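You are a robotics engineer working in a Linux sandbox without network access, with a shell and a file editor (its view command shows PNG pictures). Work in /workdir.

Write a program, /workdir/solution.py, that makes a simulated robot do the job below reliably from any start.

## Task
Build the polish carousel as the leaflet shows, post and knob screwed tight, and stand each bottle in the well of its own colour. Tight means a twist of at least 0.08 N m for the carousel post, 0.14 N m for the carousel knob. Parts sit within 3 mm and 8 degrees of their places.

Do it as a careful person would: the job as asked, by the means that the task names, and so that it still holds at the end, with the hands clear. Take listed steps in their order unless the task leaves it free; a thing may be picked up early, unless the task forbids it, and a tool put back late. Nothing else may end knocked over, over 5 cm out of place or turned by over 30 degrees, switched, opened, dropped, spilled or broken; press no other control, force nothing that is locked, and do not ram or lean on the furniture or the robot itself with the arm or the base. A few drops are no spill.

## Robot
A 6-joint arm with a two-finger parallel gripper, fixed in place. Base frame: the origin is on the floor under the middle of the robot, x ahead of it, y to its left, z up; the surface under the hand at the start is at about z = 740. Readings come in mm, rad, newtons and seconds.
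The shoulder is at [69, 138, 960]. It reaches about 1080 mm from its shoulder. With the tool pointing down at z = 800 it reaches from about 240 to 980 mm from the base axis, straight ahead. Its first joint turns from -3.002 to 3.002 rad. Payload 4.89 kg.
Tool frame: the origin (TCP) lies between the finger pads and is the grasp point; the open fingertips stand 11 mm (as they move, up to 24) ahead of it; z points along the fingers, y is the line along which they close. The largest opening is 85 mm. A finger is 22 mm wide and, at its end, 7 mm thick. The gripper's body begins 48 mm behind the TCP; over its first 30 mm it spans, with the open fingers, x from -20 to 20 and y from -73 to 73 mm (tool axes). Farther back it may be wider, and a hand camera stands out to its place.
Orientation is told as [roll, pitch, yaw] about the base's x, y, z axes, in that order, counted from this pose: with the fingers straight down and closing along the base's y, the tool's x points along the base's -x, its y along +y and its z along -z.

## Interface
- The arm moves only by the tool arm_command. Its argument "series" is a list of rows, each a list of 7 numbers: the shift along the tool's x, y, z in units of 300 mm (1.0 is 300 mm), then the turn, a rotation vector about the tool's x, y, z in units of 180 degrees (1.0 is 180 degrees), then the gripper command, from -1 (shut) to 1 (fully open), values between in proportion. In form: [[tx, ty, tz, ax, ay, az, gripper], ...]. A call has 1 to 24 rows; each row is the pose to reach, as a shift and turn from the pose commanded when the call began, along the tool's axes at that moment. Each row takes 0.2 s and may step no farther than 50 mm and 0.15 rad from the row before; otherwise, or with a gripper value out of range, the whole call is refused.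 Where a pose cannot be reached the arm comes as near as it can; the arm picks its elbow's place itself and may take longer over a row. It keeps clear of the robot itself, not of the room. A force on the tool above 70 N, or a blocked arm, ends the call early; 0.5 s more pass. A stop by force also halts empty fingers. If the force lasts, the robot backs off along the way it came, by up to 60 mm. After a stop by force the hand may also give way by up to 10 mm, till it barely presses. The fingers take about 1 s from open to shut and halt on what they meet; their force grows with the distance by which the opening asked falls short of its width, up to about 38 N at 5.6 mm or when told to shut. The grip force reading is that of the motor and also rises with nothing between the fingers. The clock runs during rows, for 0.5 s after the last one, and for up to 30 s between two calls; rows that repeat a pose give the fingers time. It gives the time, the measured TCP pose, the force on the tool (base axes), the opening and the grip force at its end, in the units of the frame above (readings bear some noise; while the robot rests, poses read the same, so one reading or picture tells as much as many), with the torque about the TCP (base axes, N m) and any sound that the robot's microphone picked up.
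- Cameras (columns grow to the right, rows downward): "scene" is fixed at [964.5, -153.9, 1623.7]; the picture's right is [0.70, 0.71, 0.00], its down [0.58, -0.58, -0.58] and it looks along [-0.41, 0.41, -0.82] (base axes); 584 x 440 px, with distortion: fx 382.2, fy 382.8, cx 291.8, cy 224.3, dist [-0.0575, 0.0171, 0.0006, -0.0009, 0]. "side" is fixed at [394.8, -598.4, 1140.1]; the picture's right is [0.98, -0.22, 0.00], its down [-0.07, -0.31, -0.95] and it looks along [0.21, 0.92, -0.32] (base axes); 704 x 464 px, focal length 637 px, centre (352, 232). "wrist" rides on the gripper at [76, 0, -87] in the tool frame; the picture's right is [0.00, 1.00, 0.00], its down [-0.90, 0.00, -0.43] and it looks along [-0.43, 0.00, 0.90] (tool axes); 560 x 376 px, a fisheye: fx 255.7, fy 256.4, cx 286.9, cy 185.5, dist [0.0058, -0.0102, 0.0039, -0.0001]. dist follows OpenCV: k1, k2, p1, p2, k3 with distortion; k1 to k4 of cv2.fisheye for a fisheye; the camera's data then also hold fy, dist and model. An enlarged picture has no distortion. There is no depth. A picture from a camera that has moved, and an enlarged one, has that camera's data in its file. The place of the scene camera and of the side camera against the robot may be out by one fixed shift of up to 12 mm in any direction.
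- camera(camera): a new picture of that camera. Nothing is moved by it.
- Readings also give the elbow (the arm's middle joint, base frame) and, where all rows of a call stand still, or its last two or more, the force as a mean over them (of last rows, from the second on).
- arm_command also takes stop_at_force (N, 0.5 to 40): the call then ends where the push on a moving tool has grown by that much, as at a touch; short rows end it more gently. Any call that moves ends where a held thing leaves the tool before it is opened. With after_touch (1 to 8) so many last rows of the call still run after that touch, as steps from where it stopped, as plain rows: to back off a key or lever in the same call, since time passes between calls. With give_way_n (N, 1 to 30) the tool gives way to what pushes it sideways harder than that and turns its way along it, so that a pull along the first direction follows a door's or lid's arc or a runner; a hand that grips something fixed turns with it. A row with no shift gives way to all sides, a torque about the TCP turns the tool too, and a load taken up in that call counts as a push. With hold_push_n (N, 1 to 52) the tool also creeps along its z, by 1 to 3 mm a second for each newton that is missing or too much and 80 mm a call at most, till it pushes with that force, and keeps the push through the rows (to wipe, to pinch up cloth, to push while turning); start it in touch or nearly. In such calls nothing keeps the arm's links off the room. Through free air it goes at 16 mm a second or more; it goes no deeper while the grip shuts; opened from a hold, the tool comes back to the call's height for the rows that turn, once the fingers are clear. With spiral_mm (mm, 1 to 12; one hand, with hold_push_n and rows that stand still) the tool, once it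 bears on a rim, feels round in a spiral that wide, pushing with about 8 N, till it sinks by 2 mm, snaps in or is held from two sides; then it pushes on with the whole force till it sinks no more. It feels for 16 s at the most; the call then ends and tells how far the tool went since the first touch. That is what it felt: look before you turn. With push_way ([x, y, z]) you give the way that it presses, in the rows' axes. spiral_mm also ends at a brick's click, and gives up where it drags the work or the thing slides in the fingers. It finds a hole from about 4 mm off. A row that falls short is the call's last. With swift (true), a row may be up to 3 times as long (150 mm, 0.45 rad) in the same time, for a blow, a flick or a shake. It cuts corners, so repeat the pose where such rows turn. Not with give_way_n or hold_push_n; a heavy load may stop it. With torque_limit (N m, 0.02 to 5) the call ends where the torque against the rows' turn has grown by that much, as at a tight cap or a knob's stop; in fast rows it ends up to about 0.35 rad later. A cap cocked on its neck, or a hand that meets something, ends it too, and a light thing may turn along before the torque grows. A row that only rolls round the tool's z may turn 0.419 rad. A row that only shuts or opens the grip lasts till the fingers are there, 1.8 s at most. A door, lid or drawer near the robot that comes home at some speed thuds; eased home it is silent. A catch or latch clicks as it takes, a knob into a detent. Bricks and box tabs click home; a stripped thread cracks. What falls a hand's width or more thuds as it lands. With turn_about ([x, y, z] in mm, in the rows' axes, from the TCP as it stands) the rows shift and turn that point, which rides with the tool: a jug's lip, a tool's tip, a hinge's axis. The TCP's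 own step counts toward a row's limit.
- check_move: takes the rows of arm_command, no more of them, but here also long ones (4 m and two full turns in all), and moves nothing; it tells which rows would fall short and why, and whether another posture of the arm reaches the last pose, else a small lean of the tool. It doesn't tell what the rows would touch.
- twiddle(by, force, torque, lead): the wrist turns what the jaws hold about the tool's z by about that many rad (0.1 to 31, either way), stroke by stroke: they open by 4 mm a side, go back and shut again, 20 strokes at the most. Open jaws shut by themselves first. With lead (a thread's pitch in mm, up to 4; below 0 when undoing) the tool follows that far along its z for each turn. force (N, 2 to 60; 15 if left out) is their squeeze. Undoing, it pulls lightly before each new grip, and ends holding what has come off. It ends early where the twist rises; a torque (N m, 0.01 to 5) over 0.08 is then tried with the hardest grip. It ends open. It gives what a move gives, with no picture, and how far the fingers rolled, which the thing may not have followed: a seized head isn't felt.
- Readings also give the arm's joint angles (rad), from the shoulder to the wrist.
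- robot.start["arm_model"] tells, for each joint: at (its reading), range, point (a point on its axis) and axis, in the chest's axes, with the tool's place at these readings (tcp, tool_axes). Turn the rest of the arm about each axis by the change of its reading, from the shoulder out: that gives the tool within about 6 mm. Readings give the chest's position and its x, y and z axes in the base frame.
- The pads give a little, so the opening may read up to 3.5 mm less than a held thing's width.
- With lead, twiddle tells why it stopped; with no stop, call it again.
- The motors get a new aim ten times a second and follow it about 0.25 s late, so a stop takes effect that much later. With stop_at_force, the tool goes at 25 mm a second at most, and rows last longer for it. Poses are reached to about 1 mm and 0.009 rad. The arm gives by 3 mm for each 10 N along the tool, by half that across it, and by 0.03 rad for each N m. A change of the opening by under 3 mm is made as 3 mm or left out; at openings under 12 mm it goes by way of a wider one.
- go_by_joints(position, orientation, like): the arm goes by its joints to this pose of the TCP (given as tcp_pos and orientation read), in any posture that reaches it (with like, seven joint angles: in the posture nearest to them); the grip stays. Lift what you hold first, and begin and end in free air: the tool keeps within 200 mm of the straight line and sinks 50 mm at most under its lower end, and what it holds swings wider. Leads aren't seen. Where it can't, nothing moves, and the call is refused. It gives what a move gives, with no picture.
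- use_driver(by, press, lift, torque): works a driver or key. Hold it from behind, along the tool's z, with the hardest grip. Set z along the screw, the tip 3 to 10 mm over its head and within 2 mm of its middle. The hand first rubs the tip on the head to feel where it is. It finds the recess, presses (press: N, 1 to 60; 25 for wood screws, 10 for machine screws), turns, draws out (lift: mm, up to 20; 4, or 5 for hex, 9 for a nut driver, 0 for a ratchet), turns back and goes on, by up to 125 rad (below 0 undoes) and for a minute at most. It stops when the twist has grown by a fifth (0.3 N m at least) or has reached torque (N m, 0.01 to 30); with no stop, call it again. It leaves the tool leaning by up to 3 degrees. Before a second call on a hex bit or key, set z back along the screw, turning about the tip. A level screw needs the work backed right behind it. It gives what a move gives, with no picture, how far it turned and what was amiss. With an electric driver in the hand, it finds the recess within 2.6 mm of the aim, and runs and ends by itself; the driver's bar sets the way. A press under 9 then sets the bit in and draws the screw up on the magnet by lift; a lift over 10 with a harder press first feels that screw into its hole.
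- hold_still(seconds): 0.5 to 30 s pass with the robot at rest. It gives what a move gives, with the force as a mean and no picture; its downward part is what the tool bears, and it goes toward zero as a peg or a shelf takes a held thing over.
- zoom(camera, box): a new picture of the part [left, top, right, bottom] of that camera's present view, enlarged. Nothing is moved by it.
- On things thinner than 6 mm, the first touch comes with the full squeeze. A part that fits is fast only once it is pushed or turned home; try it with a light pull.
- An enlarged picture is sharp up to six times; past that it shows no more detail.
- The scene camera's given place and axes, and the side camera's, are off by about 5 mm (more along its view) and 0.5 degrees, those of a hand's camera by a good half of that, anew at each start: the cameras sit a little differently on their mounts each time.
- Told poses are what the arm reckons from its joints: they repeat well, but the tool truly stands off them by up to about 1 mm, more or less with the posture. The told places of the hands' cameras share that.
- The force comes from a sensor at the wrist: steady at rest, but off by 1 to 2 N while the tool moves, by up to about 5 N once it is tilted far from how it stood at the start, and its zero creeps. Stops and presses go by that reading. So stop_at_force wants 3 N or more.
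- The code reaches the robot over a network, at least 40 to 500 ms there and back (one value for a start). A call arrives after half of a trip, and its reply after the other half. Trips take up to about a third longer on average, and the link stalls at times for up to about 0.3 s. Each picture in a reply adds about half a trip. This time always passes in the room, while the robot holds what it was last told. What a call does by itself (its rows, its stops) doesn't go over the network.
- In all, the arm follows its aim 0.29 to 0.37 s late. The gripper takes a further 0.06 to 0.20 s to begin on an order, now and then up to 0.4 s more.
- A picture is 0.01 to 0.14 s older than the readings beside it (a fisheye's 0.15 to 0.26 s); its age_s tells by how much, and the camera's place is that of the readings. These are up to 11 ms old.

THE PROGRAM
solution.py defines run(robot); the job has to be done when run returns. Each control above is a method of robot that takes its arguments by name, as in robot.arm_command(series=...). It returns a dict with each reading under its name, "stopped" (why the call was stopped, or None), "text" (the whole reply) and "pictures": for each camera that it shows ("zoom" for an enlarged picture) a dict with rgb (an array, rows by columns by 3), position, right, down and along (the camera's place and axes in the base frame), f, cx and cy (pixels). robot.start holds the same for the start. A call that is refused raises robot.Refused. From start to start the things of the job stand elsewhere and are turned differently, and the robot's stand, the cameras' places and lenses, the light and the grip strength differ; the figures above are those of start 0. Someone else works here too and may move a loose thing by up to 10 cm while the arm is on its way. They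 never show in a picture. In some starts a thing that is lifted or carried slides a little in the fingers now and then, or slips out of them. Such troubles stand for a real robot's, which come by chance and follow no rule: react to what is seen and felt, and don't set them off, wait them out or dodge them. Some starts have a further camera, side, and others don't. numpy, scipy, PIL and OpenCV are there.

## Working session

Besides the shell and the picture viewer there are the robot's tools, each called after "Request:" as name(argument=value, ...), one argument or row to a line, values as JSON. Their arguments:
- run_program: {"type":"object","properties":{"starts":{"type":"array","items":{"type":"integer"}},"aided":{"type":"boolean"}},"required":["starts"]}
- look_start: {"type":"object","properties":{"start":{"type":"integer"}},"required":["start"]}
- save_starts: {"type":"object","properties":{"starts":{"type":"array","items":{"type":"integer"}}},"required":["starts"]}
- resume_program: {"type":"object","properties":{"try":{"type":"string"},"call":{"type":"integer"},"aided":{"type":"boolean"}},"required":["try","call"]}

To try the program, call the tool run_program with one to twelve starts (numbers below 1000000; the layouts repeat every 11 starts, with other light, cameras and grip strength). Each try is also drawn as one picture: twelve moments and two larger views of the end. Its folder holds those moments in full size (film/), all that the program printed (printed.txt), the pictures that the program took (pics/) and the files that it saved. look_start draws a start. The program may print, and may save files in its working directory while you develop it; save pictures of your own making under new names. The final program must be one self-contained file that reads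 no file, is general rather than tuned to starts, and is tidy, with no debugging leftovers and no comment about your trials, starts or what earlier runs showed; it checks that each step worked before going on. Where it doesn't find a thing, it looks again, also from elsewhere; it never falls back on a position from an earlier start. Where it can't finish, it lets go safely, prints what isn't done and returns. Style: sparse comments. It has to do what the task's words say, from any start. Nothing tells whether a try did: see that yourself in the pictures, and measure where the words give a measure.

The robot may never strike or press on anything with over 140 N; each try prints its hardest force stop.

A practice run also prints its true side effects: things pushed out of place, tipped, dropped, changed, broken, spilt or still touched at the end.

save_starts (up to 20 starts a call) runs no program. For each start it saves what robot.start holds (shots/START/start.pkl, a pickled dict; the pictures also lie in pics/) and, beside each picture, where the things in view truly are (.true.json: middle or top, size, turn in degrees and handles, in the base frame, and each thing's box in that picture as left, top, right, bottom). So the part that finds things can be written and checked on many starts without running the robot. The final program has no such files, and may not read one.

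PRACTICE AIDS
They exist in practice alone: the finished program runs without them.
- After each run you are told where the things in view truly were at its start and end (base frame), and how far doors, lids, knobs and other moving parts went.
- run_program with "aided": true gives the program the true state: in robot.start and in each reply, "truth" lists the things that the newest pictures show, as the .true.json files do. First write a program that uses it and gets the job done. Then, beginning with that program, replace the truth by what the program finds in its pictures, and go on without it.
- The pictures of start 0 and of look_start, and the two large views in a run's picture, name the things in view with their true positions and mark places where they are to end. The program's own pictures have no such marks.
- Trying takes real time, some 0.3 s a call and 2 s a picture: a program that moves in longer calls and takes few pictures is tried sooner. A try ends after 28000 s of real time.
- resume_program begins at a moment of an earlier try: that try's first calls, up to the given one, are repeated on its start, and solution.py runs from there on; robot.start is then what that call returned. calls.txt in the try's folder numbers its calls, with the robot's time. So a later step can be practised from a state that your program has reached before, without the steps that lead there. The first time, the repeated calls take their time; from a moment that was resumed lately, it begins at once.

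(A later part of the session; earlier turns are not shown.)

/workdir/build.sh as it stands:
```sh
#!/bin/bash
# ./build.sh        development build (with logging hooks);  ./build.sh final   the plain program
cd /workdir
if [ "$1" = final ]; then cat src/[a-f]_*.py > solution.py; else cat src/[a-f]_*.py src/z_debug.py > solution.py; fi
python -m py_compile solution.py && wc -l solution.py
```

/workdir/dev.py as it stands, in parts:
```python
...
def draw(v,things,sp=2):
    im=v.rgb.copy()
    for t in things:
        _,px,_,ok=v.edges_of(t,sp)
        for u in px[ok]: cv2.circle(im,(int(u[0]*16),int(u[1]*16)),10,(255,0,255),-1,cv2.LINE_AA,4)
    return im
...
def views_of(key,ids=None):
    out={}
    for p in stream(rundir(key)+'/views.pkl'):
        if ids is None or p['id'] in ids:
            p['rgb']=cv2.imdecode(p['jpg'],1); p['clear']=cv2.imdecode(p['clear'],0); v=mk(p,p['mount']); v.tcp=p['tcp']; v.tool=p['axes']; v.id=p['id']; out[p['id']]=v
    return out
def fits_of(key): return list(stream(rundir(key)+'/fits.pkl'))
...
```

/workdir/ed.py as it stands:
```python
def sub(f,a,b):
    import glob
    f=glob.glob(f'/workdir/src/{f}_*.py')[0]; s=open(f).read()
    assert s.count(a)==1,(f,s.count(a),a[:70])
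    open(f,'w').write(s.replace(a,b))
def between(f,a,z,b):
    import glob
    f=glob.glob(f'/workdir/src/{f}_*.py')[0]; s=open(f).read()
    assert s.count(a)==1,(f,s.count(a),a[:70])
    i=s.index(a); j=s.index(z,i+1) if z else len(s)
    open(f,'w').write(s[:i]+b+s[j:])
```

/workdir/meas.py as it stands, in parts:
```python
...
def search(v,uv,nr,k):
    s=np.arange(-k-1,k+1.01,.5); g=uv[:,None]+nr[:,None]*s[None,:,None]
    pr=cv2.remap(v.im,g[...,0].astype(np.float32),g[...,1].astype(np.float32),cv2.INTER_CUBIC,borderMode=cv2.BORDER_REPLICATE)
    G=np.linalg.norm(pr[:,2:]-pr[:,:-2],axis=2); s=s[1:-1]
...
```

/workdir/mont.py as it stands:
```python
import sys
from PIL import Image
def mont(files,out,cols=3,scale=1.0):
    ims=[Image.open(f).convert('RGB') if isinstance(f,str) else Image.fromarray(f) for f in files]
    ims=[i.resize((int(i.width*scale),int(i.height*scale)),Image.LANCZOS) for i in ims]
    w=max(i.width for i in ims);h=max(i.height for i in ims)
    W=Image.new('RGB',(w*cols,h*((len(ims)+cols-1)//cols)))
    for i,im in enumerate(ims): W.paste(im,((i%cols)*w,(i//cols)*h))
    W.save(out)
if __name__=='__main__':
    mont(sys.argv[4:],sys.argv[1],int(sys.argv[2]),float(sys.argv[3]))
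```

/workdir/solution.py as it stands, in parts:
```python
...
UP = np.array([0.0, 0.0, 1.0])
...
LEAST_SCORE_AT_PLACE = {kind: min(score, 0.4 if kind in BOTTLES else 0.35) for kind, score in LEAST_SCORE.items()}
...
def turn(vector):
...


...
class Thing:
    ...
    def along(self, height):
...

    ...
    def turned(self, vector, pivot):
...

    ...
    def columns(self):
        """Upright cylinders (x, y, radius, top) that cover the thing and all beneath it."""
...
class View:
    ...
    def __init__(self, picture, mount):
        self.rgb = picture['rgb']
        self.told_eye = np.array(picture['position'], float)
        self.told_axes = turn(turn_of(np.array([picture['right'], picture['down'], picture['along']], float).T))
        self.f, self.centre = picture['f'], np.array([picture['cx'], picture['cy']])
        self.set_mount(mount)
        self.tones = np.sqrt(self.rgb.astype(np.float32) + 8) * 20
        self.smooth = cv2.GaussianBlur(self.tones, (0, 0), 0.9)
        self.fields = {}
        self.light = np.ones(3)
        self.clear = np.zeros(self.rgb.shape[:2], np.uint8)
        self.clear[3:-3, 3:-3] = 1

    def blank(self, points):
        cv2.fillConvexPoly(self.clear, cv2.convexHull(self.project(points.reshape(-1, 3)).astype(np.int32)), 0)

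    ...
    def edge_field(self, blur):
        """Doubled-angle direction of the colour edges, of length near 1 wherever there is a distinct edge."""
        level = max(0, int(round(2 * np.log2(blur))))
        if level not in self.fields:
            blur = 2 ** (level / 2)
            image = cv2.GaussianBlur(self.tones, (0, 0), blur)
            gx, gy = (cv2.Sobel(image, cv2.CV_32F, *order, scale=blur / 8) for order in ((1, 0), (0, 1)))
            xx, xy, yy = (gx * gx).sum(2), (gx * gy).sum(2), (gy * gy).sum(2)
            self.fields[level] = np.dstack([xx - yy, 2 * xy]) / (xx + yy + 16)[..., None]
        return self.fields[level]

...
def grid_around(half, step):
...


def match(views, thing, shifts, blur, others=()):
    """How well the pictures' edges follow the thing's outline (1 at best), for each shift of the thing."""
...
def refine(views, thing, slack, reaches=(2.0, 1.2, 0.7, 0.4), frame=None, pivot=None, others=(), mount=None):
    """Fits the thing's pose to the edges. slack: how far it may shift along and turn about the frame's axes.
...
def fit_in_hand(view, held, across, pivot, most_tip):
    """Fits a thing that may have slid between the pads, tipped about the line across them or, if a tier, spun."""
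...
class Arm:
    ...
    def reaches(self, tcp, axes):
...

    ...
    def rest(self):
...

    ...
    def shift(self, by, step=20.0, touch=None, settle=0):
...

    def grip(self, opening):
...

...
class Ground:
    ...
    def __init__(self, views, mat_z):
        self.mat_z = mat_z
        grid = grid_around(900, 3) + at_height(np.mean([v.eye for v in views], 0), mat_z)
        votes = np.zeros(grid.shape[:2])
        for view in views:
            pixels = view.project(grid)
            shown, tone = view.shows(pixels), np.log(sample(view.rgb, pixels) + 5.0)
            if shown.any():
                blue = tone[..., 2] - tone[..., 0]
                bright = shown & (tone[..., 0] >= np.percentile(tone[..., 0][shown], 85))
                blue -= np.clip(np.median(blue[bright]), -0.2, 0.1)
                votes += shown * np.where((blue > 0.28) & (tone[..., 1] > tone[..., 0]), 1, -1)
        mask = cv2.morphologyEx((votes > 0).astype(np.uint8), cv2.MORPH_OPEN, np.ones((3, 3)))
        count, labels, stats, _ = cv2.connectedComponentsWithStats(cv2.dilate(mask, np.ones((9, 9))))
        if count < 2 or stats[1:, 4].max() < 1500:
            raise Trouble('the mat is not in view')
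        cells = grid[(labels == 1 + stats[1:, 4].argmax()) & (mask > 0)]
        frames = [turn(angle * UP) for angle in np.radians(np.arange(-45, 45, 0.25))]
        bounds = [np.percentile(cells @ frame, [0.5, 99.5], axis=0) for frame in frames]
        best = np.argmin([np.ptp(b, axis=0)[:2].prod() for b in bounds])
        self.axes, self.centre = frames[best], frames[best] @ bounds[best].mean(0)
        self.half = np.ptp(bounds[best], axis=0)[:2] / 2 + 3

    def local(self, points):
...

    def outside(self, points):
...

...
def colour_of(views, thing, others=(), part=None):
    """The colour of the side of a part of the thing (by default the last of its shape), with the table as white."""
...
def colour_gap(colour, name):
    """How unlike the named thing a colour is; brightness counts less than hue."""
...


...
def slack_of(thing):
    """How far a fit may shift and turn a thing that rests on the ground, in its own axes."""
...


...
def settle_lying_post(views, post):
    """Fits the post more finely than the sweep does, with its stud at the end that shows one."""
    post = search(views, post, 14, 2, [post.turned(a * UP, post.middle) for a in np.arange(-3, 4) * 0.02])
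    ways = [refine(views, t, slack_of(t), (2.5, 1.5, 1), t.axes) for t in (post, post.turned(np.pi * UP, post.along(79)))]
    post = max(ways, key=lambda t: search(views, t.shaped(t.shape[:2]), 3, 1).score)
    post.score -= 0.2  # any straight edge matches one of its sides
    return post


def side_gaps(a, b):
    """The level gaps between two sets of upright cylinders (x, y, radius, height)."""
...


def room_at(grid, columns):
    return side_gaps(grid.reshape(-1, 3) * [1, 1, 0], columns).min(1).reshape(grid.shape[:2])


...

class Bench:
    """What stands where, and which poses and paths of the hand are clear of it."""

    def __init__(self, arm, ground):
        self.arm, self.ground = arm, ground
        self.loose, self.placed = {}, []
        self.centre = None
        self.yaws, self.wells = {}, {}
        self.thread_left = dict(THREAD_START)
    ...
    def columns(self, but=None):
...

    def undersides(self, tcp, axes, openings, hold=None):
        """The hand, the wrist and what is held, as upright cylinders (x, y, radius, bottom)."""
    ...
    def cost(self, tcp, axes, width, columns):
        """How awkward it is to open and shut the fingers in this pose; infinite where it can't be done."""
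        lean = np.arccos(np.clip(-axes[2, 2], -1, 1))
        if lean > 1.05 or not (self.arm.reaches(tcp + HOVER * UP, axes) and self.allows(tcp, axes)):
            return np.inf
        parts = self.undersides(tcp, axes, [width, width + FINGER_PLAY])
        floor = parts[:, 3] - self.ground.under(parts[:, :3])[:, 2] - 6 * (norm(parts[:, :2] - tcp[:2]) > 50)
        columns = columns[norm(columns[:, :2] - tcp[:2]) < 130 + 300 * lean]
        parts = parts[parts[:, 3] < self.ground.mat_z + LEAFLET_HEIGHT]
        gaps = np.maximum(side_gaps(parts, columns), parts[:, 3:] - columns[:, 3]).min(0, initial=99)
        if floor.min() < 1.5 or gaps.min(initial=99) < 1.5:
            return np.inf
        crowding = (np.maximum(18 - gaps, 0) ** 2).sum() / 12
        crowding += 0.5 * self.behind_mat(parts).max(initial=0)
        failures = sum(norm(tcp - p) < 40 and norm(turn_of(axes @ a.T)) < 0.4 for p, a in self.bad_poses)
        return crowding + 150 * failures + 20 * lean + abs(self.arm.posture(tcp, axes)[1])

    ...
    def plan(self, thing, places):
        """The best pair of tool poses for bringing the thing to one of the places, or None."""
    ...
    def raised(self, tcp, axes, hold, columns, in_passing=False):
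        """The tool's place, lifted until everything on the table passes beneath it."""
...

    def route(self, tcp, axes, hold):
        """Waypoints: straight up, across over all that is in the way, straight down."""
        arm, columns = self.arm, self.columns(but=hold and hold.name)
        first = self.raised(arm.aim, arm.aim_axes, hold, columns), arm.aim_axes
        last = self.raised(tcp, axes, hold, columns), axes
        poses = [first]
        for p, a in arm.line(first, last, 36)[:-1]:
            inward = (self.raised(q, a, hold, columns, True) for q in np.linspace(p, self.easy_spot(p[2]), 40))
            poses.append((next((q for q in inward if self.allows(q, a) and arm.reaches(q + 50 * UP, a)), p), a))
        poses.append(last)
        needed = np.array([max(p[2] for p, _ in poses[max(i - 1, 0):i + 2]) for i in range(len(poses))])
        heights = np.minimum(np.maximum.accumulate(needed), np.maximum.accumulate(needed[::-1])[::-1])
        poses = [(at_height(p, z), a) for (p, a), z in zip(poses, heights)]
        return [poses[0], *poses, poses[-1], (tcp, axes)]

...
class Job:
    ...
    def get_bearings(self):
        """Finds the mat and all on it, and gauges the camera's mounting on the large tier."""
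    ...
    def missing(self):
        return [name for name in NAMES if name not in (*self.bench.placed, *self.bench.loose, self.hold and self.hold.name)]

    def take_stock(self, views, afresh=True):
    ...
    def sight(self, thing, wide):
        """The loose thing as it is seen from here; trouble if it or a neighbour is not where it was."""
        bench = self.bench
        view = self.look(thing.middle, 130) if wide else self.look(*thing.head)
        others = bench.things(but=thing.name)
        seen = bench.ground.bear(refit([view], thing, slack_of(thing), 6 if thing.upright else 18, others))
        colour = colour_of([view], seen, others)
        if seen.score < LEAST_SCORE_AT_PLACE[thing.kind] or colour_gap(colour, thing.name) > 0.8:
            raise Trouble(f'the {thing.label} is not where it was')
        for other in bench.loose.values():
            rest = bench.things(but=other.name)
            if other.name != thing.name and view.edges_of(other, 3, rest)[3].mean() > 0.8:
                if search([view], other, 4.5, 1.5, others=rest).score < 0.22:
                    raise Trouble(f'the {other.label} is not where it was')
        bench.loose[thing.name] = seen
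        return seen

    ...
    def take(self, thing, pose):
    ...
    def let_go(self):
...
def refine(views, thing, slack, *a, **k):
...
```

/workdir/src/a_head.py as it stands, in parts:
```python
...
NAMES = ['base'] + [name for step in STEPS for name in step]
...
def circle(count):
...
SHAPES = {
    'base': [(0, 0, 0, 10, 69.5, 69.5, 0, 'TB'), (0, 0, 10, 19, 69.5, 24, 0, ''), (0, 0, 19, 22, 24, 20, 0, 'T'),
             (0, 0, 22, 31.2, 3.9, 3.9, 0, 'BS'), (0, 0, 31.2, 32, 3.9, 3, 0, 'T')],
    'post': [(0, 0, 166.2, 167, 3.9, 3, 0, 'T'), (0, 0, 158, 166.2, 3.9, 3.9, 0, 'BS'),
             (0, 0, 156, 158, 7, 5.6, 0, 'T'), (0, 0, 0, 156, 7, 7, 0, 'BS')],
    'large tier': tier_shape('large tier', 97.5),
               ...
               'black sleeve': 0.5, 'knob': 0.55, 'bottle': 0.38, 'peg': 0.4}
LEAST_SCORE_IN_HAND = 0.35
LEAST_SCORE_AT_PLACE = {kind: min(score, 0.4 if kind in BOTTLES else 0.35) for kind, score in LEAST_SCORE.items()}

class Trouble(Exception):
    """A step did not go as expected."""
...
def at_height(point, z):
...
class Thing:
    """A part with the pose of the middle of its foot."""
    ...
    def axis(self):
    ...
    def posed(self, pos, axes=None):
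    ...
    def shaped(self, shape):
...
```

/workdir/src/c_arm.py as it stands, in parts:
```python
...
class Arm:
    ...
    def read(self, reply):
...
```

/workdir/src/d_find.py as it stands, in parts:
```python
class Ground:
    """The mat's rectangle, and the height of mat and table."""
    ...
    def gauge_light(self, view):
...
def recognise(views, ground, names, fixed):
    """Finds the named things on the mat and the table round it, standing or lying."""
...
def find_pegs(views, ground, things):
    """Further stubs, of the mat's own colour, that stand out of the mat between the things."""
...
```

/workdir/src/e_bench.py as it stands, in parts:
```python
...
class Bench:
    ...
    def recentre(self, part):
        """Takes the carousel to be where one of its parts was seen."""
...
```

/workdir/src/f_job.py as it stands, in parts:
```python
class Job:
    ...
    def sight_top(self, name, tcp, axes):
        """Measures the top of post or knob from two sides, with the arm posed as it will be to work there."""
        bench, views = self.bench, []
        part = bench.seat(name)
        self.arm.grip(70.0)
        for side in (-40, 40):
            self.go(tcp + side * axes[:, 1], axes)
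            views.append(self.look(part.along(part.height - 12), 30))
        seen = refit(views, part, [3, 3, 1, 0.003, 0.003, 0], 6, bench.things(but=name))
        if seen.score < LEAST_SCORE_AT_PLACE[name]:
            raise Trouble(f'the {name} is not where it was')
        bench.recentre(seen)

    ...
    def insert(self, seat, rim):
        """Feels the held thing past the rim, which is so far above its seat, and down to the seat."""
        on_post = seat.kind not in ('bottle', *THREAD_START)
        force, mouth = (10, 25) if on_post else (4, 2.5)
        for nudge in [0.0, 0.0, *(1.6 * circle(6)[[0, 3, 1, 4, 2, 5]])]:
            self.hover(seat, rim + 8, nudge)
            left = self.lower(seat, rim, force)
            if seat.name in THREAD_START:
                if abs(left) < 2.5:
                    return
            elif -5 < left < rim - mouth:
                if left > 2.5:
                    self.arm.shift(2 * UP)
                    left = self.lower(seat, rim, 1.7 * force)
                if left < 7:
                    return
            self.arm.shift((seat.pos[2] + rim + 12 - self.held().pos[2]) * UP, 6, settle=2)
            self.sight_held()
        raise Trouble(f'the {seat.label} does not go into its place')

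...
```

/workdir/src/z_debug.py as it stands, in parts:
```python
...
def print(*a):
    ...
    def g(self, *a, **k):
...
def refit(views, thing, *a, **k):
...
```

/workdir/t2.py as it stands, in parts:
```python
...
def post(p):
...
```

View /workdir/pics/v.png

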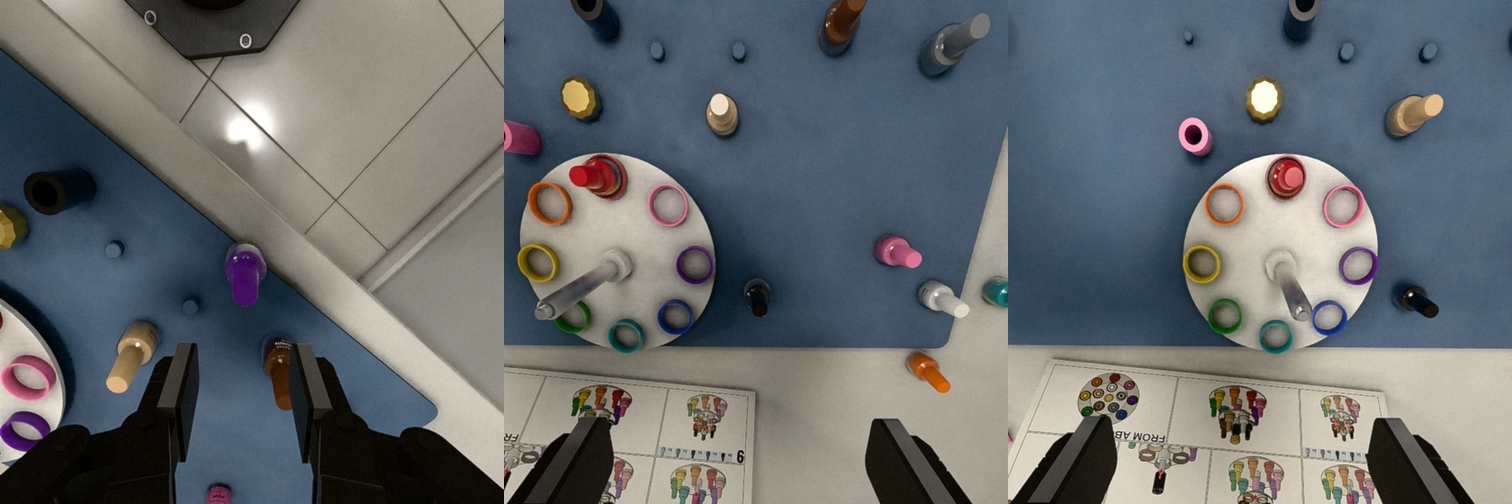

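```bash
cd /workdir && cat > t15.py <<'E'
import re,glob,sys
for f in sorted(glob.glob('runs/%s/log.txt'%(sys.argv[1] if len(sys.argv)>1 else '0[12]*'))):
    L=open(f).read().split('\n')
    for i,l in enumerate(L):
        if 'STOPPED' in l and 'left the tool' in l:
            j=max(k for k in range(i) if ' took ' in L[k]); name=re.search(r'took (.*) width',L[j]).group(1)
            was=re.search(r'pos (\[.*?\])',L[j-1]).group(1)
            st=next((x for x in L[i:] if 'STOCK' in x),''); m=re.search(r'[;\]] '+name+r' (\[.*?\] [\d.]+( LYING)?)',st)
            print(f[5:16],name,was,'->',m and m.group(1))
E
python t15.py; cat > t14.py <<'E'
from dev import *
import resource
r=lambda: resource.getrusage(0).ru_maxrss//1024
print(r()); A=views_of('022_start55'); print(list(A)); V=list(A.values())[-12:]; print(r()); g=Ground(V,745.3); print(r())
for v in V: g.gauge_light(v)
t0=time.time();F=recognise(V,g,NAMES,[]); print(r(),len(F),time.time()-t0); print(len(find_pegs(V,g,list(F.values()))),r(),time.time()-t0)
E
python t14.py; sed -n 28,33p runs/022_start57/log.txt | cut -c1-150;  sed -n 34,38p runs/022_start57/log.txt | cut -c1-150; grep -n -B3 -A0 PRINT runs/022_start54/log.txt | cut -c1-170; grep -o "knob \[[^;]*" runs/022_start54/log.txt
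```

```text
014_start3/ black [372.8 175.9 744.6] -> [360. 227. 758.] 0.60 LYING
017_start22 black [667.3 396.9 744.3] -> [672. 398. 779.] 0.64
017_start22 grey [711.4 510.9 744.3] -> [715. 514. 779.] 0.57
018_start34 brown [472.8 629.8 743.8] -> [510. 591. 759.] 0.58 LYING
018_start34 brown [512.9 175.5 743.8] -> [508. 180. 779.] 0.75
018_start34 brown [508.8 180.8 743.8] -> [508. 181. 779.] 0.73
021_start47 large tier [562.4  78.7 743.7] -> [561.  78. 759.] 0.91
021_start49 blue [373.3 698.8 744.3] -> [371. 701. 779.] 0.70
022_start51 brown [597.1 492.9 744.4] -> [649. 493. 759.] 0.56 LYING
022_start57 purple [335.  368.9 745. ] -> None
022_start57 green [521.8 682.7 738.8] -> [522. 683. 774.] 0.66
97
[1, 2, 3, 4, 5, 6, 7, 8, 9, 10, 11, 12, 13, 14, 15, 16, 17]
242
302
418 20 31.54377055168152
2 533 32.95331835746765
[   246 r  429] PLAN large tier (323.8, 'lean 0.70 yaw 0.17', 'lean 0.70 yaw 0.17')
[   254 r  437]   fit sight_top post v [29, 30] 0.41 pos [565.8 240.  767. ] moved [ 0.7  0.1 -0.1]
[   259 r  441]   fit sight large tier v [31] 0.88 pos [562.9 -22.2 745. ] moved [ 0.4 -0.2 -0.3] yaw 180.0
[   264 r  445] PRINT the hand met something on its way to the large tier
[   309 r  487]   fit follow_carousel base v [42, 43] 0.89 pos [565.7 240.1 744.8] moved [-0.1  0.  -0.3]
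[   309 r  513] STOCK v 32 placed ['base', 'post'] centre [565.7 240.1 745.1] pink [553. 517. 780.] 0.78; white [600. 572. 780.] 0.77; pink sleeve [45
[   309 r  513] PLAN large tier (323.7, 'lean 0.70 yaw 0.18', 'lean 0.70 yaw 0.18')
[   342 r  532]   fit sight_top post v [44, 45] 0.48 pos [566.2 240.  766.8] moved [ 0.5 -0.1 -0.3]
[   347 r  535]   fit sight large tier v [46] 0.89 pos [529.7  23.1 745. ] moved [ 0.6 -0.  -0.1] yaw -179.8
[   352 r  540]   fit sight large tier v [47] 0.76 pos [529.3  23.1 744.5] moved [-0.3  0.1 -0.6] yaw -179.8
[   354 r  542] took large tier width 27.6 hold [15.4 -0.  29.4] [-0.643  0.002 -0.766]
131-[   635 r  828]   fit sight_top post v [95, 96] 0.68 pos [715.1 340.5 765. ] moved [-0.1  0.  -0.5]
132-[   639 r  831]   fit sight knob v [97] 0.71 pos [597.5 305.2 743.4] moved [ 0.3 -0.1 -0. ]
133-[   644 r  836]   fit sight knob v [98] 0.65 pos [597.7 305.1 743.5] moved [ 0.2 -0.1 -0. ]
134:[   644 r  836] PRINT the knob is not where it was
--
147-[   704 r  895]   fit sight_top post v [111, 112] 0.77 pos [714.9 340.7 764.7] moved [ 0.   0.2 -0.8]
148-[   708 r  898]   fit sight knob v [113] 0.71 pos [597.2 305.2 743.5] moved [-0.2 -0.1  0. ]
149-[   713 r  902]   fit sight knob v [114] 0.63 pos [597.7 305.4 743.5] moved [0.5 0.3 0. ]
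150:[   713 r  902] PRINT the knob is not where it was
--
234-[  1150 r 1378]   fit is_seated brown v [163, 164] 0.72 pos [746.1 316.4 851.7] moved [-0.1 -0.2  0.3] axis [0.    0.004]
235-[  1150 r 1378]   fit is_seated grey v [163, 164] 0.69 pos [747.  363.9 852.6] moved [-0.4  0.6  1.1] axis [-0.004 -0.019]
236-[  1150 r 1378]   fit is_seated black v [163, 164] 0.73 pos [703.3 379.2 852.1] moved [0.1 0.5 0.6] axis [ 0.002 -0.002]
237:[  1150 r 1378] PRINT the carousel is built, post and knob are tight, and all bottles stand in their wells
knob [597. 305. 754.] 0.81
knob [597. 305. 754.] 0.81
knob [597. 305. 754.] 0.81
```

```bash
cd /workdir && python - <<'E'
from ed import *
sub('b',"""        self.tones = np.sqrt(self.rgb.astype(np.float32) + 8) * 20
        self.smooth = cv2.GaussianBlur(self.tones, (0, 0), 0.9)
""","""        self.smooth = self.tones(0.9)
""")
sub('b',"""    def blank(self, points):""","""    def tones(self, blur):
        return cv2.GaussianBlur(np.sqrt(self.rgb.astype(np.float32) + 8) * 20, (0, 0), blur)

    def blank(self, points):""")
sub('b',"image = cv2.GaussianBlur(self.tones, (0, 0), blur)","image = self.tones(blur)")
sub('d',"    return side_gaps(grid.reshape(-1, 3) * [1, 1, 0], columns).min(1).reshape(grid.shape[:2])","    return np.array([side_gaps(row * [1, 1, 0], columns).min(1) for row in grid])")
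sub('d',"grid = grid_around(900, 3) + at_height","grid = grid_around(800, 3) + at_height")
sub('f',"""        colour = colour_of([view], seen, others)
        if seen.score < LEAST_SCORE_AT_PLACE[thing.kind] or colour_gap(colour, thing.name) > 0.8:
""","""        swapped = thing.kind == 'bottle' and colour_gap(colour_of([view], seen, others), thing.name) > 0.8
        if swapped or seen.score < LEAST_SCORE_AT_PLACE[thing.kind]:
""")
E
./build.sh; cat >> solution.py <<'E'

_LIMIT = 40
def _build(self):
    self.get_bearings(); b, arm = self.bench, self.arm; out = []
    names = sorted([n for n, t in b.loose.items() if t.kind == 'bottle' and t.upright], key=lambda n: b.ground.outside(b.loose[n].pos))
    for n, h in zip(names, (80, 100, 120, 150, 190, 240, 300)):
        try:
            t = b.loose[n]; self.take(t, b.plan(t, [t]).take); arm.shift(h * UP, 45, settle=2)
            arm.grip(45); s = arm.reply.get('sound') or [v for k, v in arm.reply.items() if 'sound' in k or 'heard' in k]; self.hold = None
            r = arm.robot.hold_still(seconds=2); out.append((n, h, s, [v for k, v in r.items() if 'sound' in k or 'heard' in k]))
        except Trouble as e:
            out.append((n, str(e)[:30])); arm.rest(); self.let_go()
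    _bi.print(out)
Job.build = _build
E
```

```text
1531 solution.py
```

Request:
run_program(
  starts=[60],
)

```text
start 60: the program ran to its end; ended at 234 s after 108 calls; force stops 0; side effects: carousel beige was dropped, not set down; carousel green was dropped, not set down; carousel yellow was dropped, not set down; carousel black was dropped, not set down; carousel brown was dropped, not set down; picture: runs/023_start60/film.png
truly, at the start (base frame, mm): red lacquer middle [497.0, 477.0, 780.0], turned -115.0 degrees; orange lacquer middle [575.0, 543.0, 780.0], turned -78.0 degrees; yellow lacquer middle [486.0, 609.0, 780.0], turned 6.0 degrees; green lacquer middle [327.0, 647.0, 780.0], turned 40.0 degrees; teal lacquer middle [363.0, 756.0, 774.0], turned -66.0 degrees; blue lacquer middle [373.0, 699.0, 780.0], turned 108.0 degrees; purple lacquer middle [419.0, 543.0, 780.0], turned -93.0 degrees; pink lacquer middle [440.0, 753.0, 774.0], turned 179.0 degrees; large tier middle [512.0, 78.0, 761.0], turned -90.0 degrees; white lacquer middle [574.0, 775.0, 774.0], turned -34.0 degrees; beige lacquer middle [388.0, 495.0, 780.0], turned 25.0 degrees; brown lacquer middle [497.0, 543.0, 780.0], turned -91.0 degrees; grey lacquer middle [516.0, 682.0, 780.0], turned 115.0 degrees; black lacquer middle [566.0, 479.0, 780.0], turned -81.0 degrees; small tier middle [314.0, 60.0, 761.0], turned 58.0 degrees; pink sleeve middle [330.0, 358.0, 772.0], turned 26.0 degrees
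truly, at the end (base frame, mm): red lacquer middle [497.0, 476.0, 780.0], turned -120.0 degrees; orange lacquer middle [578.0, 542.0, 780.0], turned -84.0 degrees; yellow lacquer middle [530.0, 566.0, 761.0], turned 76.0 degrees; green lacquer middle [450.0, 590.0, 761.0], turned 60.0 degrees; teal lacquer middle [363.0, 756.0, 774.0], turned -66.0 degrees; blue lacquer middle [373.0, 699.0, 780.0], turned 108.0 degrees; purple lacquer middle [420.0, 543.0, 780.0], turned -102.0 degrees; pink lacquer middle [440.0, 753.0, 774.0], turned 179.0 degrees; large tier middle [512.0, 78.0, 761.0], turned -90.0 degrees; white lacquer middle [574.0, 775.0, 774.0], turned -34.0 degrees; beige lacquer middle [389.0, 495.0, 780.0], turned 26.0 degrees; brown lacquer middle [543.0, 524.0, 761.0], turned -115.0 degrees; grey lacquer middle [516.0, 682.0, 780.0], turned 115.0 degrees; black lacquer middle [620.0, 406.0, 761.0], turned -140.0 degrees; small tier middle [314.0, 60.0, 761.0], turned 58.0 degrees; pink sleeve middle [330.0, 358.0, 772.0], turned 26.0 degrees
[('purple', 80, [], []), ('red', 100, ['thud'], []), ('brown', 120, ['thud'], []), ('beige', 150, ['thud'], []), ('yellow', 190, ['thud'], []), ('black', 240, ['thud'], []), ('green', 300, ['thud'], [])]
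224: the carousel is built, post and knob are tight, and all bottles stand in their wells
```

```bash
cd /workdir && python - <<'E'
from ed import *
sub('e',"""        gaps = np.maximum(side_gaps(parts, columns), parts[:, 3:] - columns[:, 3]).min(0, initial=99)
""","""        gaps = clearances(parts, columns)
""")
sub('e',"""class Bench:""",'''def clearances(undersides, columns):
    """For each column, the least room that the parts leave beside it or above it."""
    return np.maximum(side_gaps(undersides, columns), undersides[:, 3:] - columns[:, 3]).min(0, initial=99)


class Bench:''')
sub('e',"""    def route(self, tcp, axes, hold):""",'''    def way_off_edge(self, hold, columns):
        """Waypoints that bring a bottle in from the table's near edge before it is lifted high."""
        arm, ground = self.arm, self.ground
        if hold and hold.kind == 'bottle':
            x, _, height = ground.local(arm.aim + arm.aim_axes @ hold.middle)
            for angle in (0, 0.5, -0.5, 0.9, -0.9) if x < 30 - ground.half[0] and height < 40 else ():
                path = arm.aim + 8 * UP + np.outer([0, 10, 20, 30, 40], turn(angle * UP) @ ground.axes[:, 0])
                parts = np.vstack([self.undersides(p, arm.aim_axes, [arm.width], hold) for p in path[1:]])
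                if clearances(parts, columns).min() > 4 and arm.reaches(path[-1], arm.aim_axes):
                    return [(p, arm.aim_axes) for p in path[[0, 2, 4, 4]]]
        return [(arm.aim, arm.aim_axes)]

    def route(self, tcp, axes, hold):''')
sub('e',"""        first = self.raised(arm.aim, arm.aim_axes, hold, columns), arm.aim_axes
""","""        start = self.way_off_edge(hold, columns)
        first = self.raised(*start[-1], hold, columns), arm.aim_axes
""")
sub('e',"""                    return [(p, arm.aim_axes) for p in path[[0, 2, 4, 4]]]
        return [(arm.aim, arm.aim_axes)]
""","""                    return list(path[[0, 2, 4, 4]])
        return []
""")
sub('e',"""        start = self.way_off_edge(hold, columns)
        first = self.raised(*start[-1], hold, columns), arm.aim_axes
""","""        low = [(p, arm.aim_axes) for p in [arm.aim, *self.way_off_edge(hold, columns)]]
        first = self.raised(*low[-1], hold, columns), arm.aim_axes
""")
sub('e',"return [poses[0], *poses, poses[-1], (tcp, axes)]","return [*low[1:], poses[0], *poses, poses[-1], (tcp, axes)]")
sub('e','"""Waypoints that bring a bottle','"""Places of the tool that bring a bottle')
sub('f',"""        return [name for name in NAMES if name not in (*self.bench.placed, *self.bench.loose, self.hold and self.hold.name)]
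""","""        known = [*self.bench.placed, *self.bench.loose, self.hold and self.hold.name]
        return [name for name in NAMES if name not in known]
""")
sub('d',"""    ways = [refine(views, t, slack_of(t), (2.5, 1.5, 1), t.axes) for t in (post, post.turned(np.pi * UP, post.along(79)))]
""","""    reverse = post.turned(np.pi * UP, post.along(79))
    ways = [refine(views, t, slack_of(t), (2.5, 1.5, 1), t.axes) for t in (post, reverse)]
""")
E
./build.sh final; awk 'length>120{print FILENAME": "FNR}' src/[a-f]*.py; python -m pyflakes solution.py 2>&1 | head; python - <<'E'
import re,ast,collections
s=open('/workdir/solution.py').read(); t=ast.parse(s)
names=[n.name for n in ast.walk(t) if isinstance(n,(ast.FunctionDef,ast.ClassDef))]+[x.id for n in t.body if isinstance(n,ast.Assign) for x in n.targets]
print([n for n in names if len(re.findall(r'\b'+n+r'\b',s))<2])
at=collections.Counter(n.attr for n in ast.walk(t) if isinstance(n,ast.Attribute) and isinstance(n.ctx,ast.Load))
print({n.attr for n in ast.walk(t) if isinstance(n,ast.Attribute) and isinstance(n.ctx,ast.Store) and not at[n.attr]})
E
./build.sh
cat > t16.py <<'E'
# spread of the scores and touches in dev logs
import re,glob,sys,collections,numpy as np
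S=collections.defaultdict(list); T=collections.defaultdict(list)
for f in sorted(sum((glob.glob(f'runs/{a}*/log.txt') for a in sys.argv[1:]),[])):
    name=None
    for l in open(f):
        m=re.search(r'fit (\w+) (.*?) v (\[.*?\]) ([-\d.]+)',l); kind=lambda n: n if n.split()[-1] in 'post knob tier sleeve base' else 'bottle'
        if m: S[m[1],kind(m[2])].append((float(m[4]),f[14:-8],m[2],m[3]))
        m=re.search(r'took (.*) width',l)
        if m: name=m[1]; T[kind(name)].append([f[14:-8]])
        m=re.search(r'held v (\d+) ([\d.]+)',l)
        if m: S['held',kind(name)].append((float(m[2]),f[14:-8],name,m[1]))
        m=re.search(r'lowered ([-\d.]+)',l)
        if m: T[kind(name)][-1].append(float(m[1]))
for k,v in sorted(S.items()):
    v.sort()
    if v[0][0]<.55: print(k,len(v),'med',v[len(v)//2][0],' '.join(f"{a}@{b}{c[:3] if k[1]=='bottle' else ''}{d}".replace(' ','') for a,b,c,d in v[:3]))
for k,v in T.items(): print(k,len(v),'last',np.percentile([t[-1] for t in v if len(t)>1],[0,50,100]).round(1),[t for t in v if len(t)>2][:12])
E
python t16.py 022
```

```text
1478 solution.py
python3.13: No module named pyflakes
['run']
set()
1551 solution.py
('held', 'bottle') 136 med 0.65 0.39@58bei120 0.42@51bei119 0.44@51gre144
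('held', 'knob') 13 med 0.48 0.45@53110 0.45@59135 0.47@52115
('is_seated', 'bottle') 341 med 0.69 0.2@57pur[68,69] 0.21@57pur[160,161] 0.43@52blu[87,88]
('screw', 'knob') 27 med 0.55 0.49@50[104] 0.5@59[138] 0.52@52[117]
('sight', 'bottle') 278 med 0.75 0.5@52blu[64] 0.51@50gre[121] 0.54@50gre[120]
('sight', 'pink sleeve') 22 med 0.93 0.0@59[96] 0.71@52[76] 0.87@53[87]
('sight', 'post') 20 med 0.66 0.53@53[20] 0.54@57[20] 0.56@51[20]
('sight_top', 'post') 51 med 0.61 0.31@50[27,28] 0.32@53[37,38] 0.39@51[34,35]
post 10 last [-1.1 -0.2  0.2] [['53', 5.8, -1.0], ['56', 6.3, 6.0, 6.3, 0.1], ['57', 5.9, 5.0, 5.2, -0.2], ['58', 6.0, 6.2, 5.9, -0.2], ['59', 4.9, -0.3], ['60', 6.5, 6.2, 5.6, 0.2]]
large tier 10 last [-1.3 -0.4  0.5] []
bottle 139 last [-1.8  0.   1.4] []
pink sleeve 9 last [-1.  -0.4 -0.1] []
small tier 9 last [-0.6 -0.2  0. ] []
black sleeve 10 last [-1.6 -1.2 -0.5] []
knob 13 last [-0.8 -0.1  0.6] []
```

```bash
cd /workdir && for s in 56 57 58 60; do grep -A16 "took post" runs/022_start$s/log.txt | grep -v "hover\|twiddle" | cut -c17-125 | sed -n '1,5p;10,11p'; echo; done; python -c "
from dev import *
ims=[]
for k,ids in (('022_start50',[27,28]),('022_start53',[37,38]),('022_start58',[120]),('022_start51',[119])):
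    V=views_of(k,ids); F=fits_of(k)
    ims+=[draw(V[i],[Thing(f[1],f[5],f[6]) for f in F if i in f[2]][-1:],1.5) for i in ids]
mont(ims,'pics/v.png',3,.8)"
```

```text
took post width 14.0 hold [ -0.2   0.  145.3] [ 0.005 -0.    -1.   ]
  held v 22 0.68 slid [-0.2  0.3 -0.1] tipped [-0.    -0.002 -0.   ] w 14.0 Fz -0.6
  fit sight_platform base v [23] 0.85 pos [515.5 440.9 744. ] moved [ 0.8  0.2 -1.1]
  lowered 6.3 xy [-0.2  0.3] F [-0.1 -0.1  0.5] stopped in row 7: the force on
  held v 24 0.73 slid [-0.2  0.3 -0. ] tipped [-0.    -0.002 -0.   ] w 14.0 Fz -0.9
  lowered 0.1 xy [-2.1 -0.8] F [-0.2 -0.5  0.5] stopped in row 11: the force o
  fit screw post v [27] 0.78 pos [513.9 440.4 768.4] moved [-1.6 -0.5 -0.1]

took post width 14.1 hold [ -0.2  -0.  144.9] [ 0.002  0.    -1.   ]
  held v 22 0.76 slid [-0.1  0.1  0.3] tipped [-0.001 -0.002 -0.   ] w 14.1 Fz 0.3
  fit sight_platform base v [23] 0.82 pos [566.7 240.1 743.7] moved [ 0.8  0.  -1.4]
  lowered 5.9 xy [0.9 0.2] F [-0.7 -0.3  2. ] stopped in row 7: the force on
  held v 24 0.76 slid [-0.3  0.   1.1] tipped [-0.001 -0.001 -0.   ] w 14.1 Fz 0.1
  lowered -0.2 xy [-1.5 -0. ] F [1.8 0.4 0.6] stopped in row 11: the force o
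  fit screw post v [27] 0.76 pos [565.  240.3 768.4] moved [-1.7  0.2 -0.1]

took post width 14.1 hold [ -0.1   0.1 145.3] [-0.002 -0.001 -1.   ]
  held v 22 0.74 slid [ 0.  -0.2  0.1] tipped [-0.001  0.     0.   ] w 14.1 Fz 0.2
  fit sight_platform base v [23] 0.85 pos [565.7 341.1 743. ] moved [ 0.4  0.9 -1.7]
  lowered 6.0 xy [0.3 0.3] F [ 0.3 -0.6  0.3] stopped in row 8: the force on
  held v 24 0.79 slid [-0.1 -0.   0.1] tipped [-0. -0.  0.] w 14.1 Fz -0.9
  lowered -0.2 xy [-1.3 -0.5] F [ 0.5 -0.1  0.8] stopped in row 13: the force o
  fit screw post v [27] 0.75 pos [564.6 340.6 768.1] moved [-1.2 -0.5 -0.1]

took post width 14.0 hold [  0.5   0.  144.9] [ 0.003  0.    -1.   ]
  held v 22 0.8 slid [-0.2 -0.2 -0. ] tipped [ 0.    -0.001  0.   ] w 14.0 Fz 0.0
  fit sight_platform base v [23] 0.84 pos [516.5 340.3 744.6] moved [ 0.3  1.3 -1.1]
  lowered 6.5 xy [ 0.1 -0.1] F [0.2 0.2 0.6] stopped in row 7: the force on
  held v 24 0.78 slid [-0.1 -0.2  0. ] tipped [ 0.001 -0.001  0.   ] w 14.0 Fz -0.7
  lowered 0.2 xy [-1.5 -0.2] F [ 0.9 -0.2  0.3] stopped in row 13: the force o
  fit screw post v [27] 0.75 pos [515.1 339.9 769. ] moved [-1.4 -0.4 -0.1]
```

View /workdir/pics/v.png

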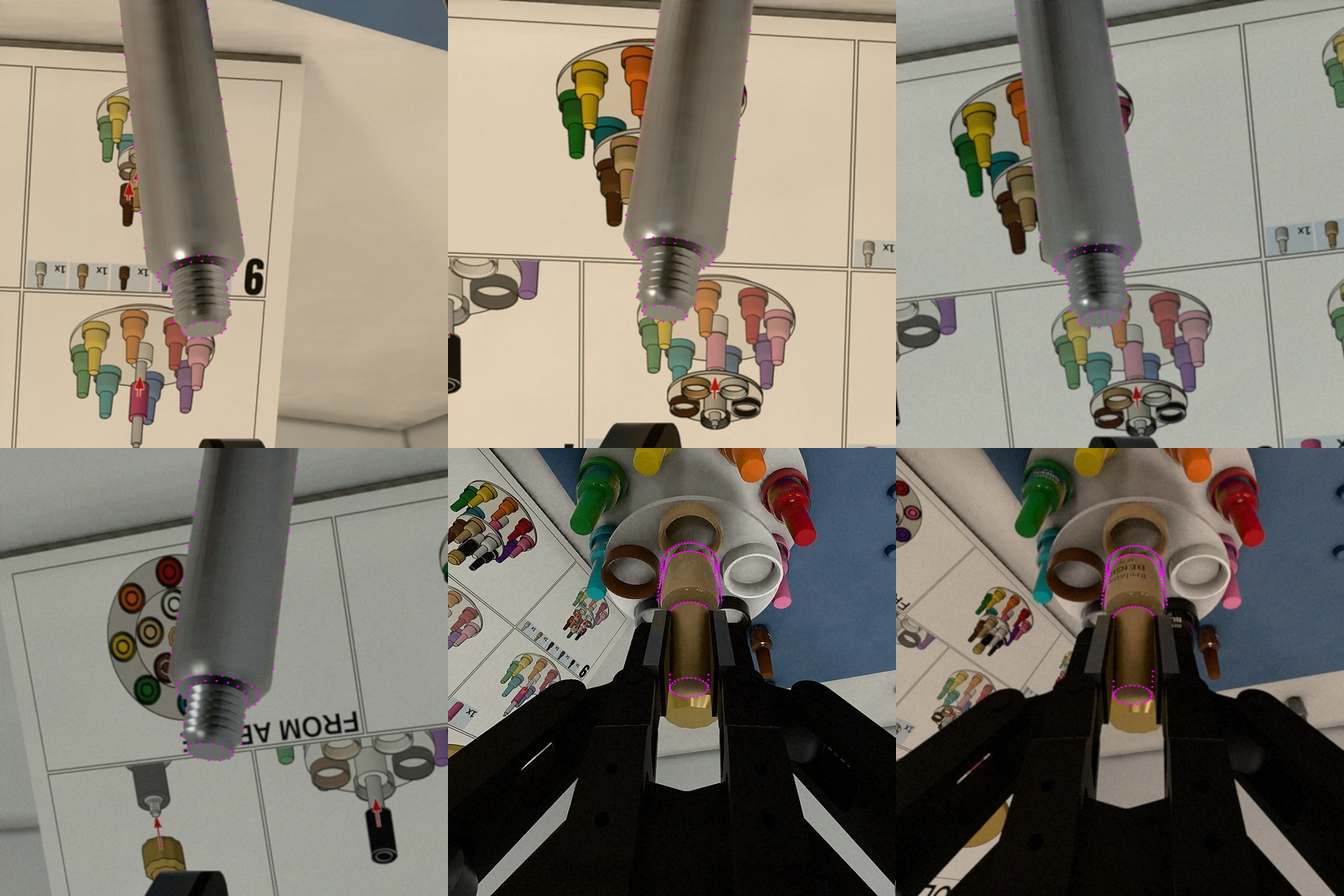

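```bash
cd /workdir && cat > t14.py <<'E'
from dev import *
import dev
ims=[]; D=[]
for s in (50,51,52,53,54,56,57,58,59,60):
    k=f'022_start{s}'; F=fits_of(k)
    f=next(f for f in F if f[0]=='sight_platform'); p=next(f for f in F if f[0]=='screw'); h=next(f for f in F if f[0]=='sight_held')
    v=views_of(k,f[2])[f[2][0]]; b=Thing('base',at_height(p[5],f[3][2])); held=Thing('post',h[5],h[6]); D.append((v,b,held))
    if s in (57,58): ims.append(draw(v,[b],2.5))
mont(ims,'pics/v.png',2,1.4)
S=SHAPES['base']
for nm,sh in dict(all=S,rimT=[S[0][:7]+('T',)],rimB=[S[0][:7]+('B',)],hub=S[2:3],stud=S[3:],hubstud=S[2:]).items():
    R=[refine([v],b.shaped(sh),[3,3,0,0,0,0],(3,2,1.2,.7,.5),others=[h]) for v,b,h in D]
    E=np.array([r.pos-b.pos for r,(v,b,h) in zip(R,D)]); print(nm,E.mean(0).round(2),E.std(0).round(2),np.mean([r.score for r in R]).round(2))
print([(v.eye-b.pos).round() for v,b,h in D[:4]])
for s in (50,51,53,57):
    k=f'022_start{s}'; o=[]
    for f in [f for f in fits_of(k) if f[0]=='sight_top']:
        V=list(views_of(k,f[2]).values()); t=Thing('post',f[5],f[6]); w=refit(V,t.posed(t.pos+22*V[0].tool[:,1]),[3,3,1,.003,.003,0],6,())
        o.append(' '.join(f'{match(V,x,np.zeros((1,3)),b)[0]:.2f}' for x in (t,w) for b in (.5,1.)))
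    print(s,' | '.join(o))
E
python t14.py
```

```text
all [ 0.53 -0.09  0.  ] [0.3  0.22 0.  ] 0.87
rimT [ 0.6  -0.08  0.  ] [0.35 0.22 0.  ] 0.97
rimB [0.71 1.2  0.  ] [0.44 0.31 0.  ] 0.85
hub [ 0.43 -0.12  0.  ] [0.23 0.22 0.  ] 0.67
stud [ 0.43 -0.09  0.  ] [0.23 0.22 0.  ] 0.51
hubstud [ 0.43 -0.11  0.  ] [0.23 0.22 0.  ] 0.65
[array([-74., -12., 281.]), array([-74., -11., 281.]), array([-72., -27., 288.]), array([-73., -12., 280.])]
50 0.31 0.23 0.13 0.08 | 0.61 0.37 0.20 0.19 | 0.58 0.53 0.19 0.21 | 0.45 0.38 0.12 0.17 | 0.46 0.43 0.13 0.17
51 0.39 0.27 0.22 0.24 | 0.45 0.21 0.10 0.14 | 0.63 0.58 0.27 0.27 | 0.45 0.33 0.27 0.30 | 0.46 0.45 0.15 0.17
53 0.32 0.19 0.02 -0.03 | 0.59 0.36 0.08 0.08 | 0.61 0.52 0.19 0.16 | 0.44 0.38 0.15 0.12 | 0.51 0.49 0.10 0.06
57 0.41 0.18 0.21 0.19 | 0.48 0.39 0.19 0.16
```

View /workdir/pics/v.png

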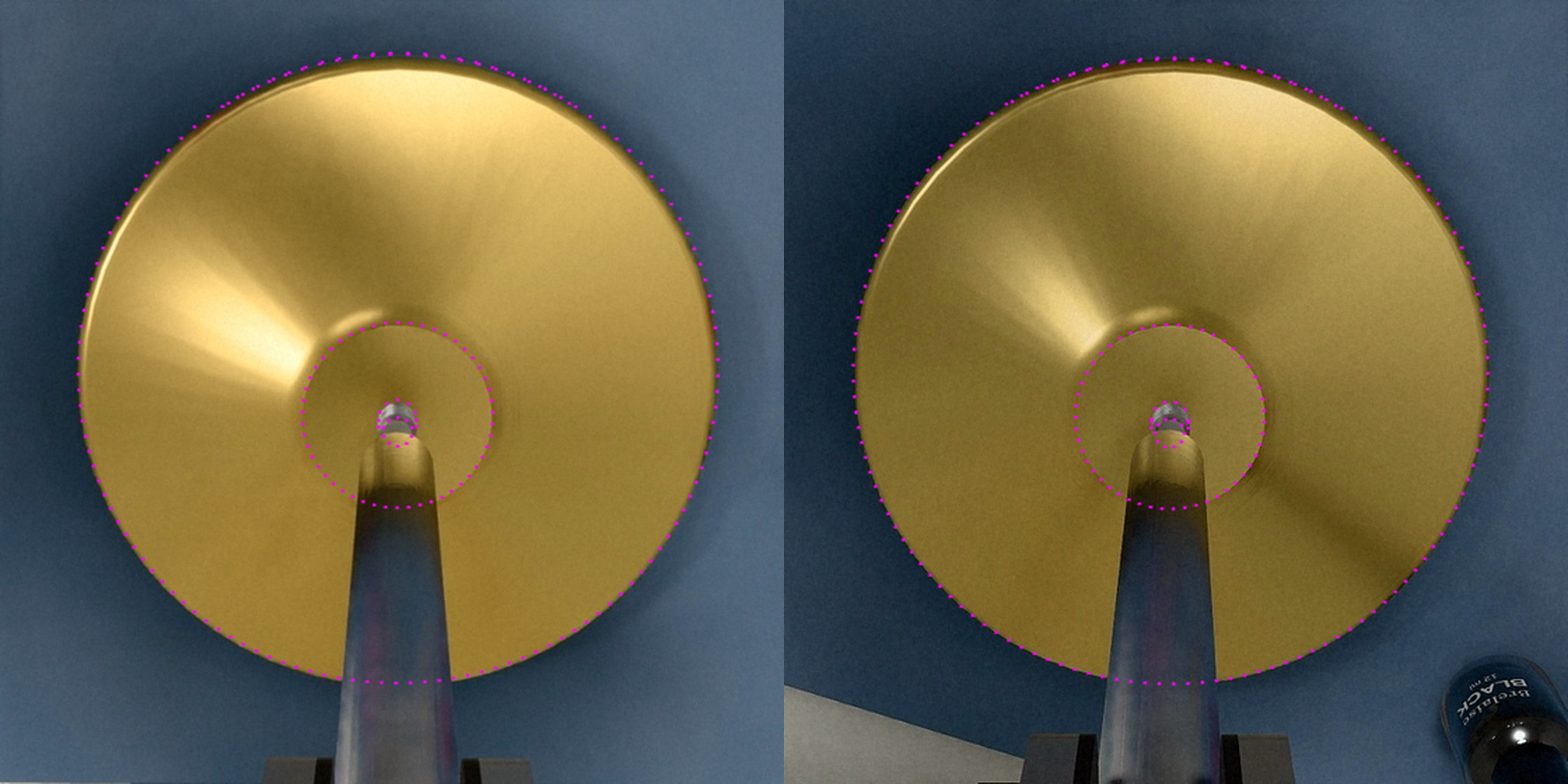

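```bash
cd /workdir && python - <<'E'
from ed import *
sub('a',"(0, 0, 0, 10, 69.5, 69.5, 0, 'TB'), (0, 0, 10, 19, 69.5, 24, 0, '')","(0, 0, 0, 10, 69.1, 69.1, 0, 'TB'), (0, 0, 10, 19, 69.1, 24, 0, '')")
sub('a',"LEAST_SCORE_IN_HAND = 0.35","LEAST_SCORE_IN_HAND = 0.3\nLEAST_SCORE_CLOSE_UP = 0.22")
sub('f',"""        if seen.score < LEAST_SCORE_AT_PLACE[name]:
            raise Trouble(f'the {name} is not where it was')
        bench.recentre(seen)""","""        if seen.score < LEAST_SCORE_CLOSE_UP:
            raise Trouble(f'the {name} is not where it was')
        bench.recentre(seen)""")
sub('f',"circle(6)[[0, 3, 1, 4, 2, 5]]","circle(6)[[3, 0, 4, 1, 2, 5]]")
E
cat > t14.py <<'E'
from dev import *
k='021_start47'; f=next(f for f in fits_of(k) if f[2]==[120]); v=views_of(k,[120])[120]; h=Thing(f[1],f[3],f[4])
t0=time.time(); R=[fit_in_hand(v,h,v.tool[:,1],v.tcp+14*v.tool[:,2],m) for m in (.36,1.6)]; print([(round(r.score,2),r.axis.round(2)) for r in R],time.time()-t0)
for k,i in (('022_start58',120),('022_start51',119),('022_start51',144),('022_start53',110),('022_start59',135)):
    f=next(f for f in fits_of(k) if f[2]==[i]); v=views_of(k,[i])[i]; h=Thing(f[1],f[3],f[4])
    print(f[1],[(round(r.score,2),r.axis.round(2)) for r in [fit_in_hand(v,h,v.tool[:,1],v.tcp+14*v.tool[:,2],m) for m in (.36,1.6)]])
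E
python t14.py; ./build.sh
```

```text
[(np.float64(0.33), array([0.  , 0.32, 0.95])), (np.float64(0.5), array([-0.  , -0.63,  0.78]))] 0.30190539360046387
beige [(np.float64(0.45), array([-0.  ,  0.01,  1.  ])), (np.float64(0.45), array([-0.  ,  0.01,  1.  ]))]
beige [(np.float64(0.43), array([-0.  ,  0.01,  1.  ])), (np.float64(0.43), array([-0.  ,  0.01,  1.  ]))]
grey [(np.float64(0.42), array([-0.  ,  0.01,  1.  ])), (np.float64(0.42), array([-0.  ,  0.01,  1.  ]))]
knob [(np.float64(0.49), array([ 0., -0.,  1.])), (np.float64(0.49), array([ 0., -0.,  1.]))]
knob [(np.float64(0.47), array([-0., -0.,  1.])), (np.float64(0.47), array([-0., -0.,  1.]))]
1552 solution.py
```

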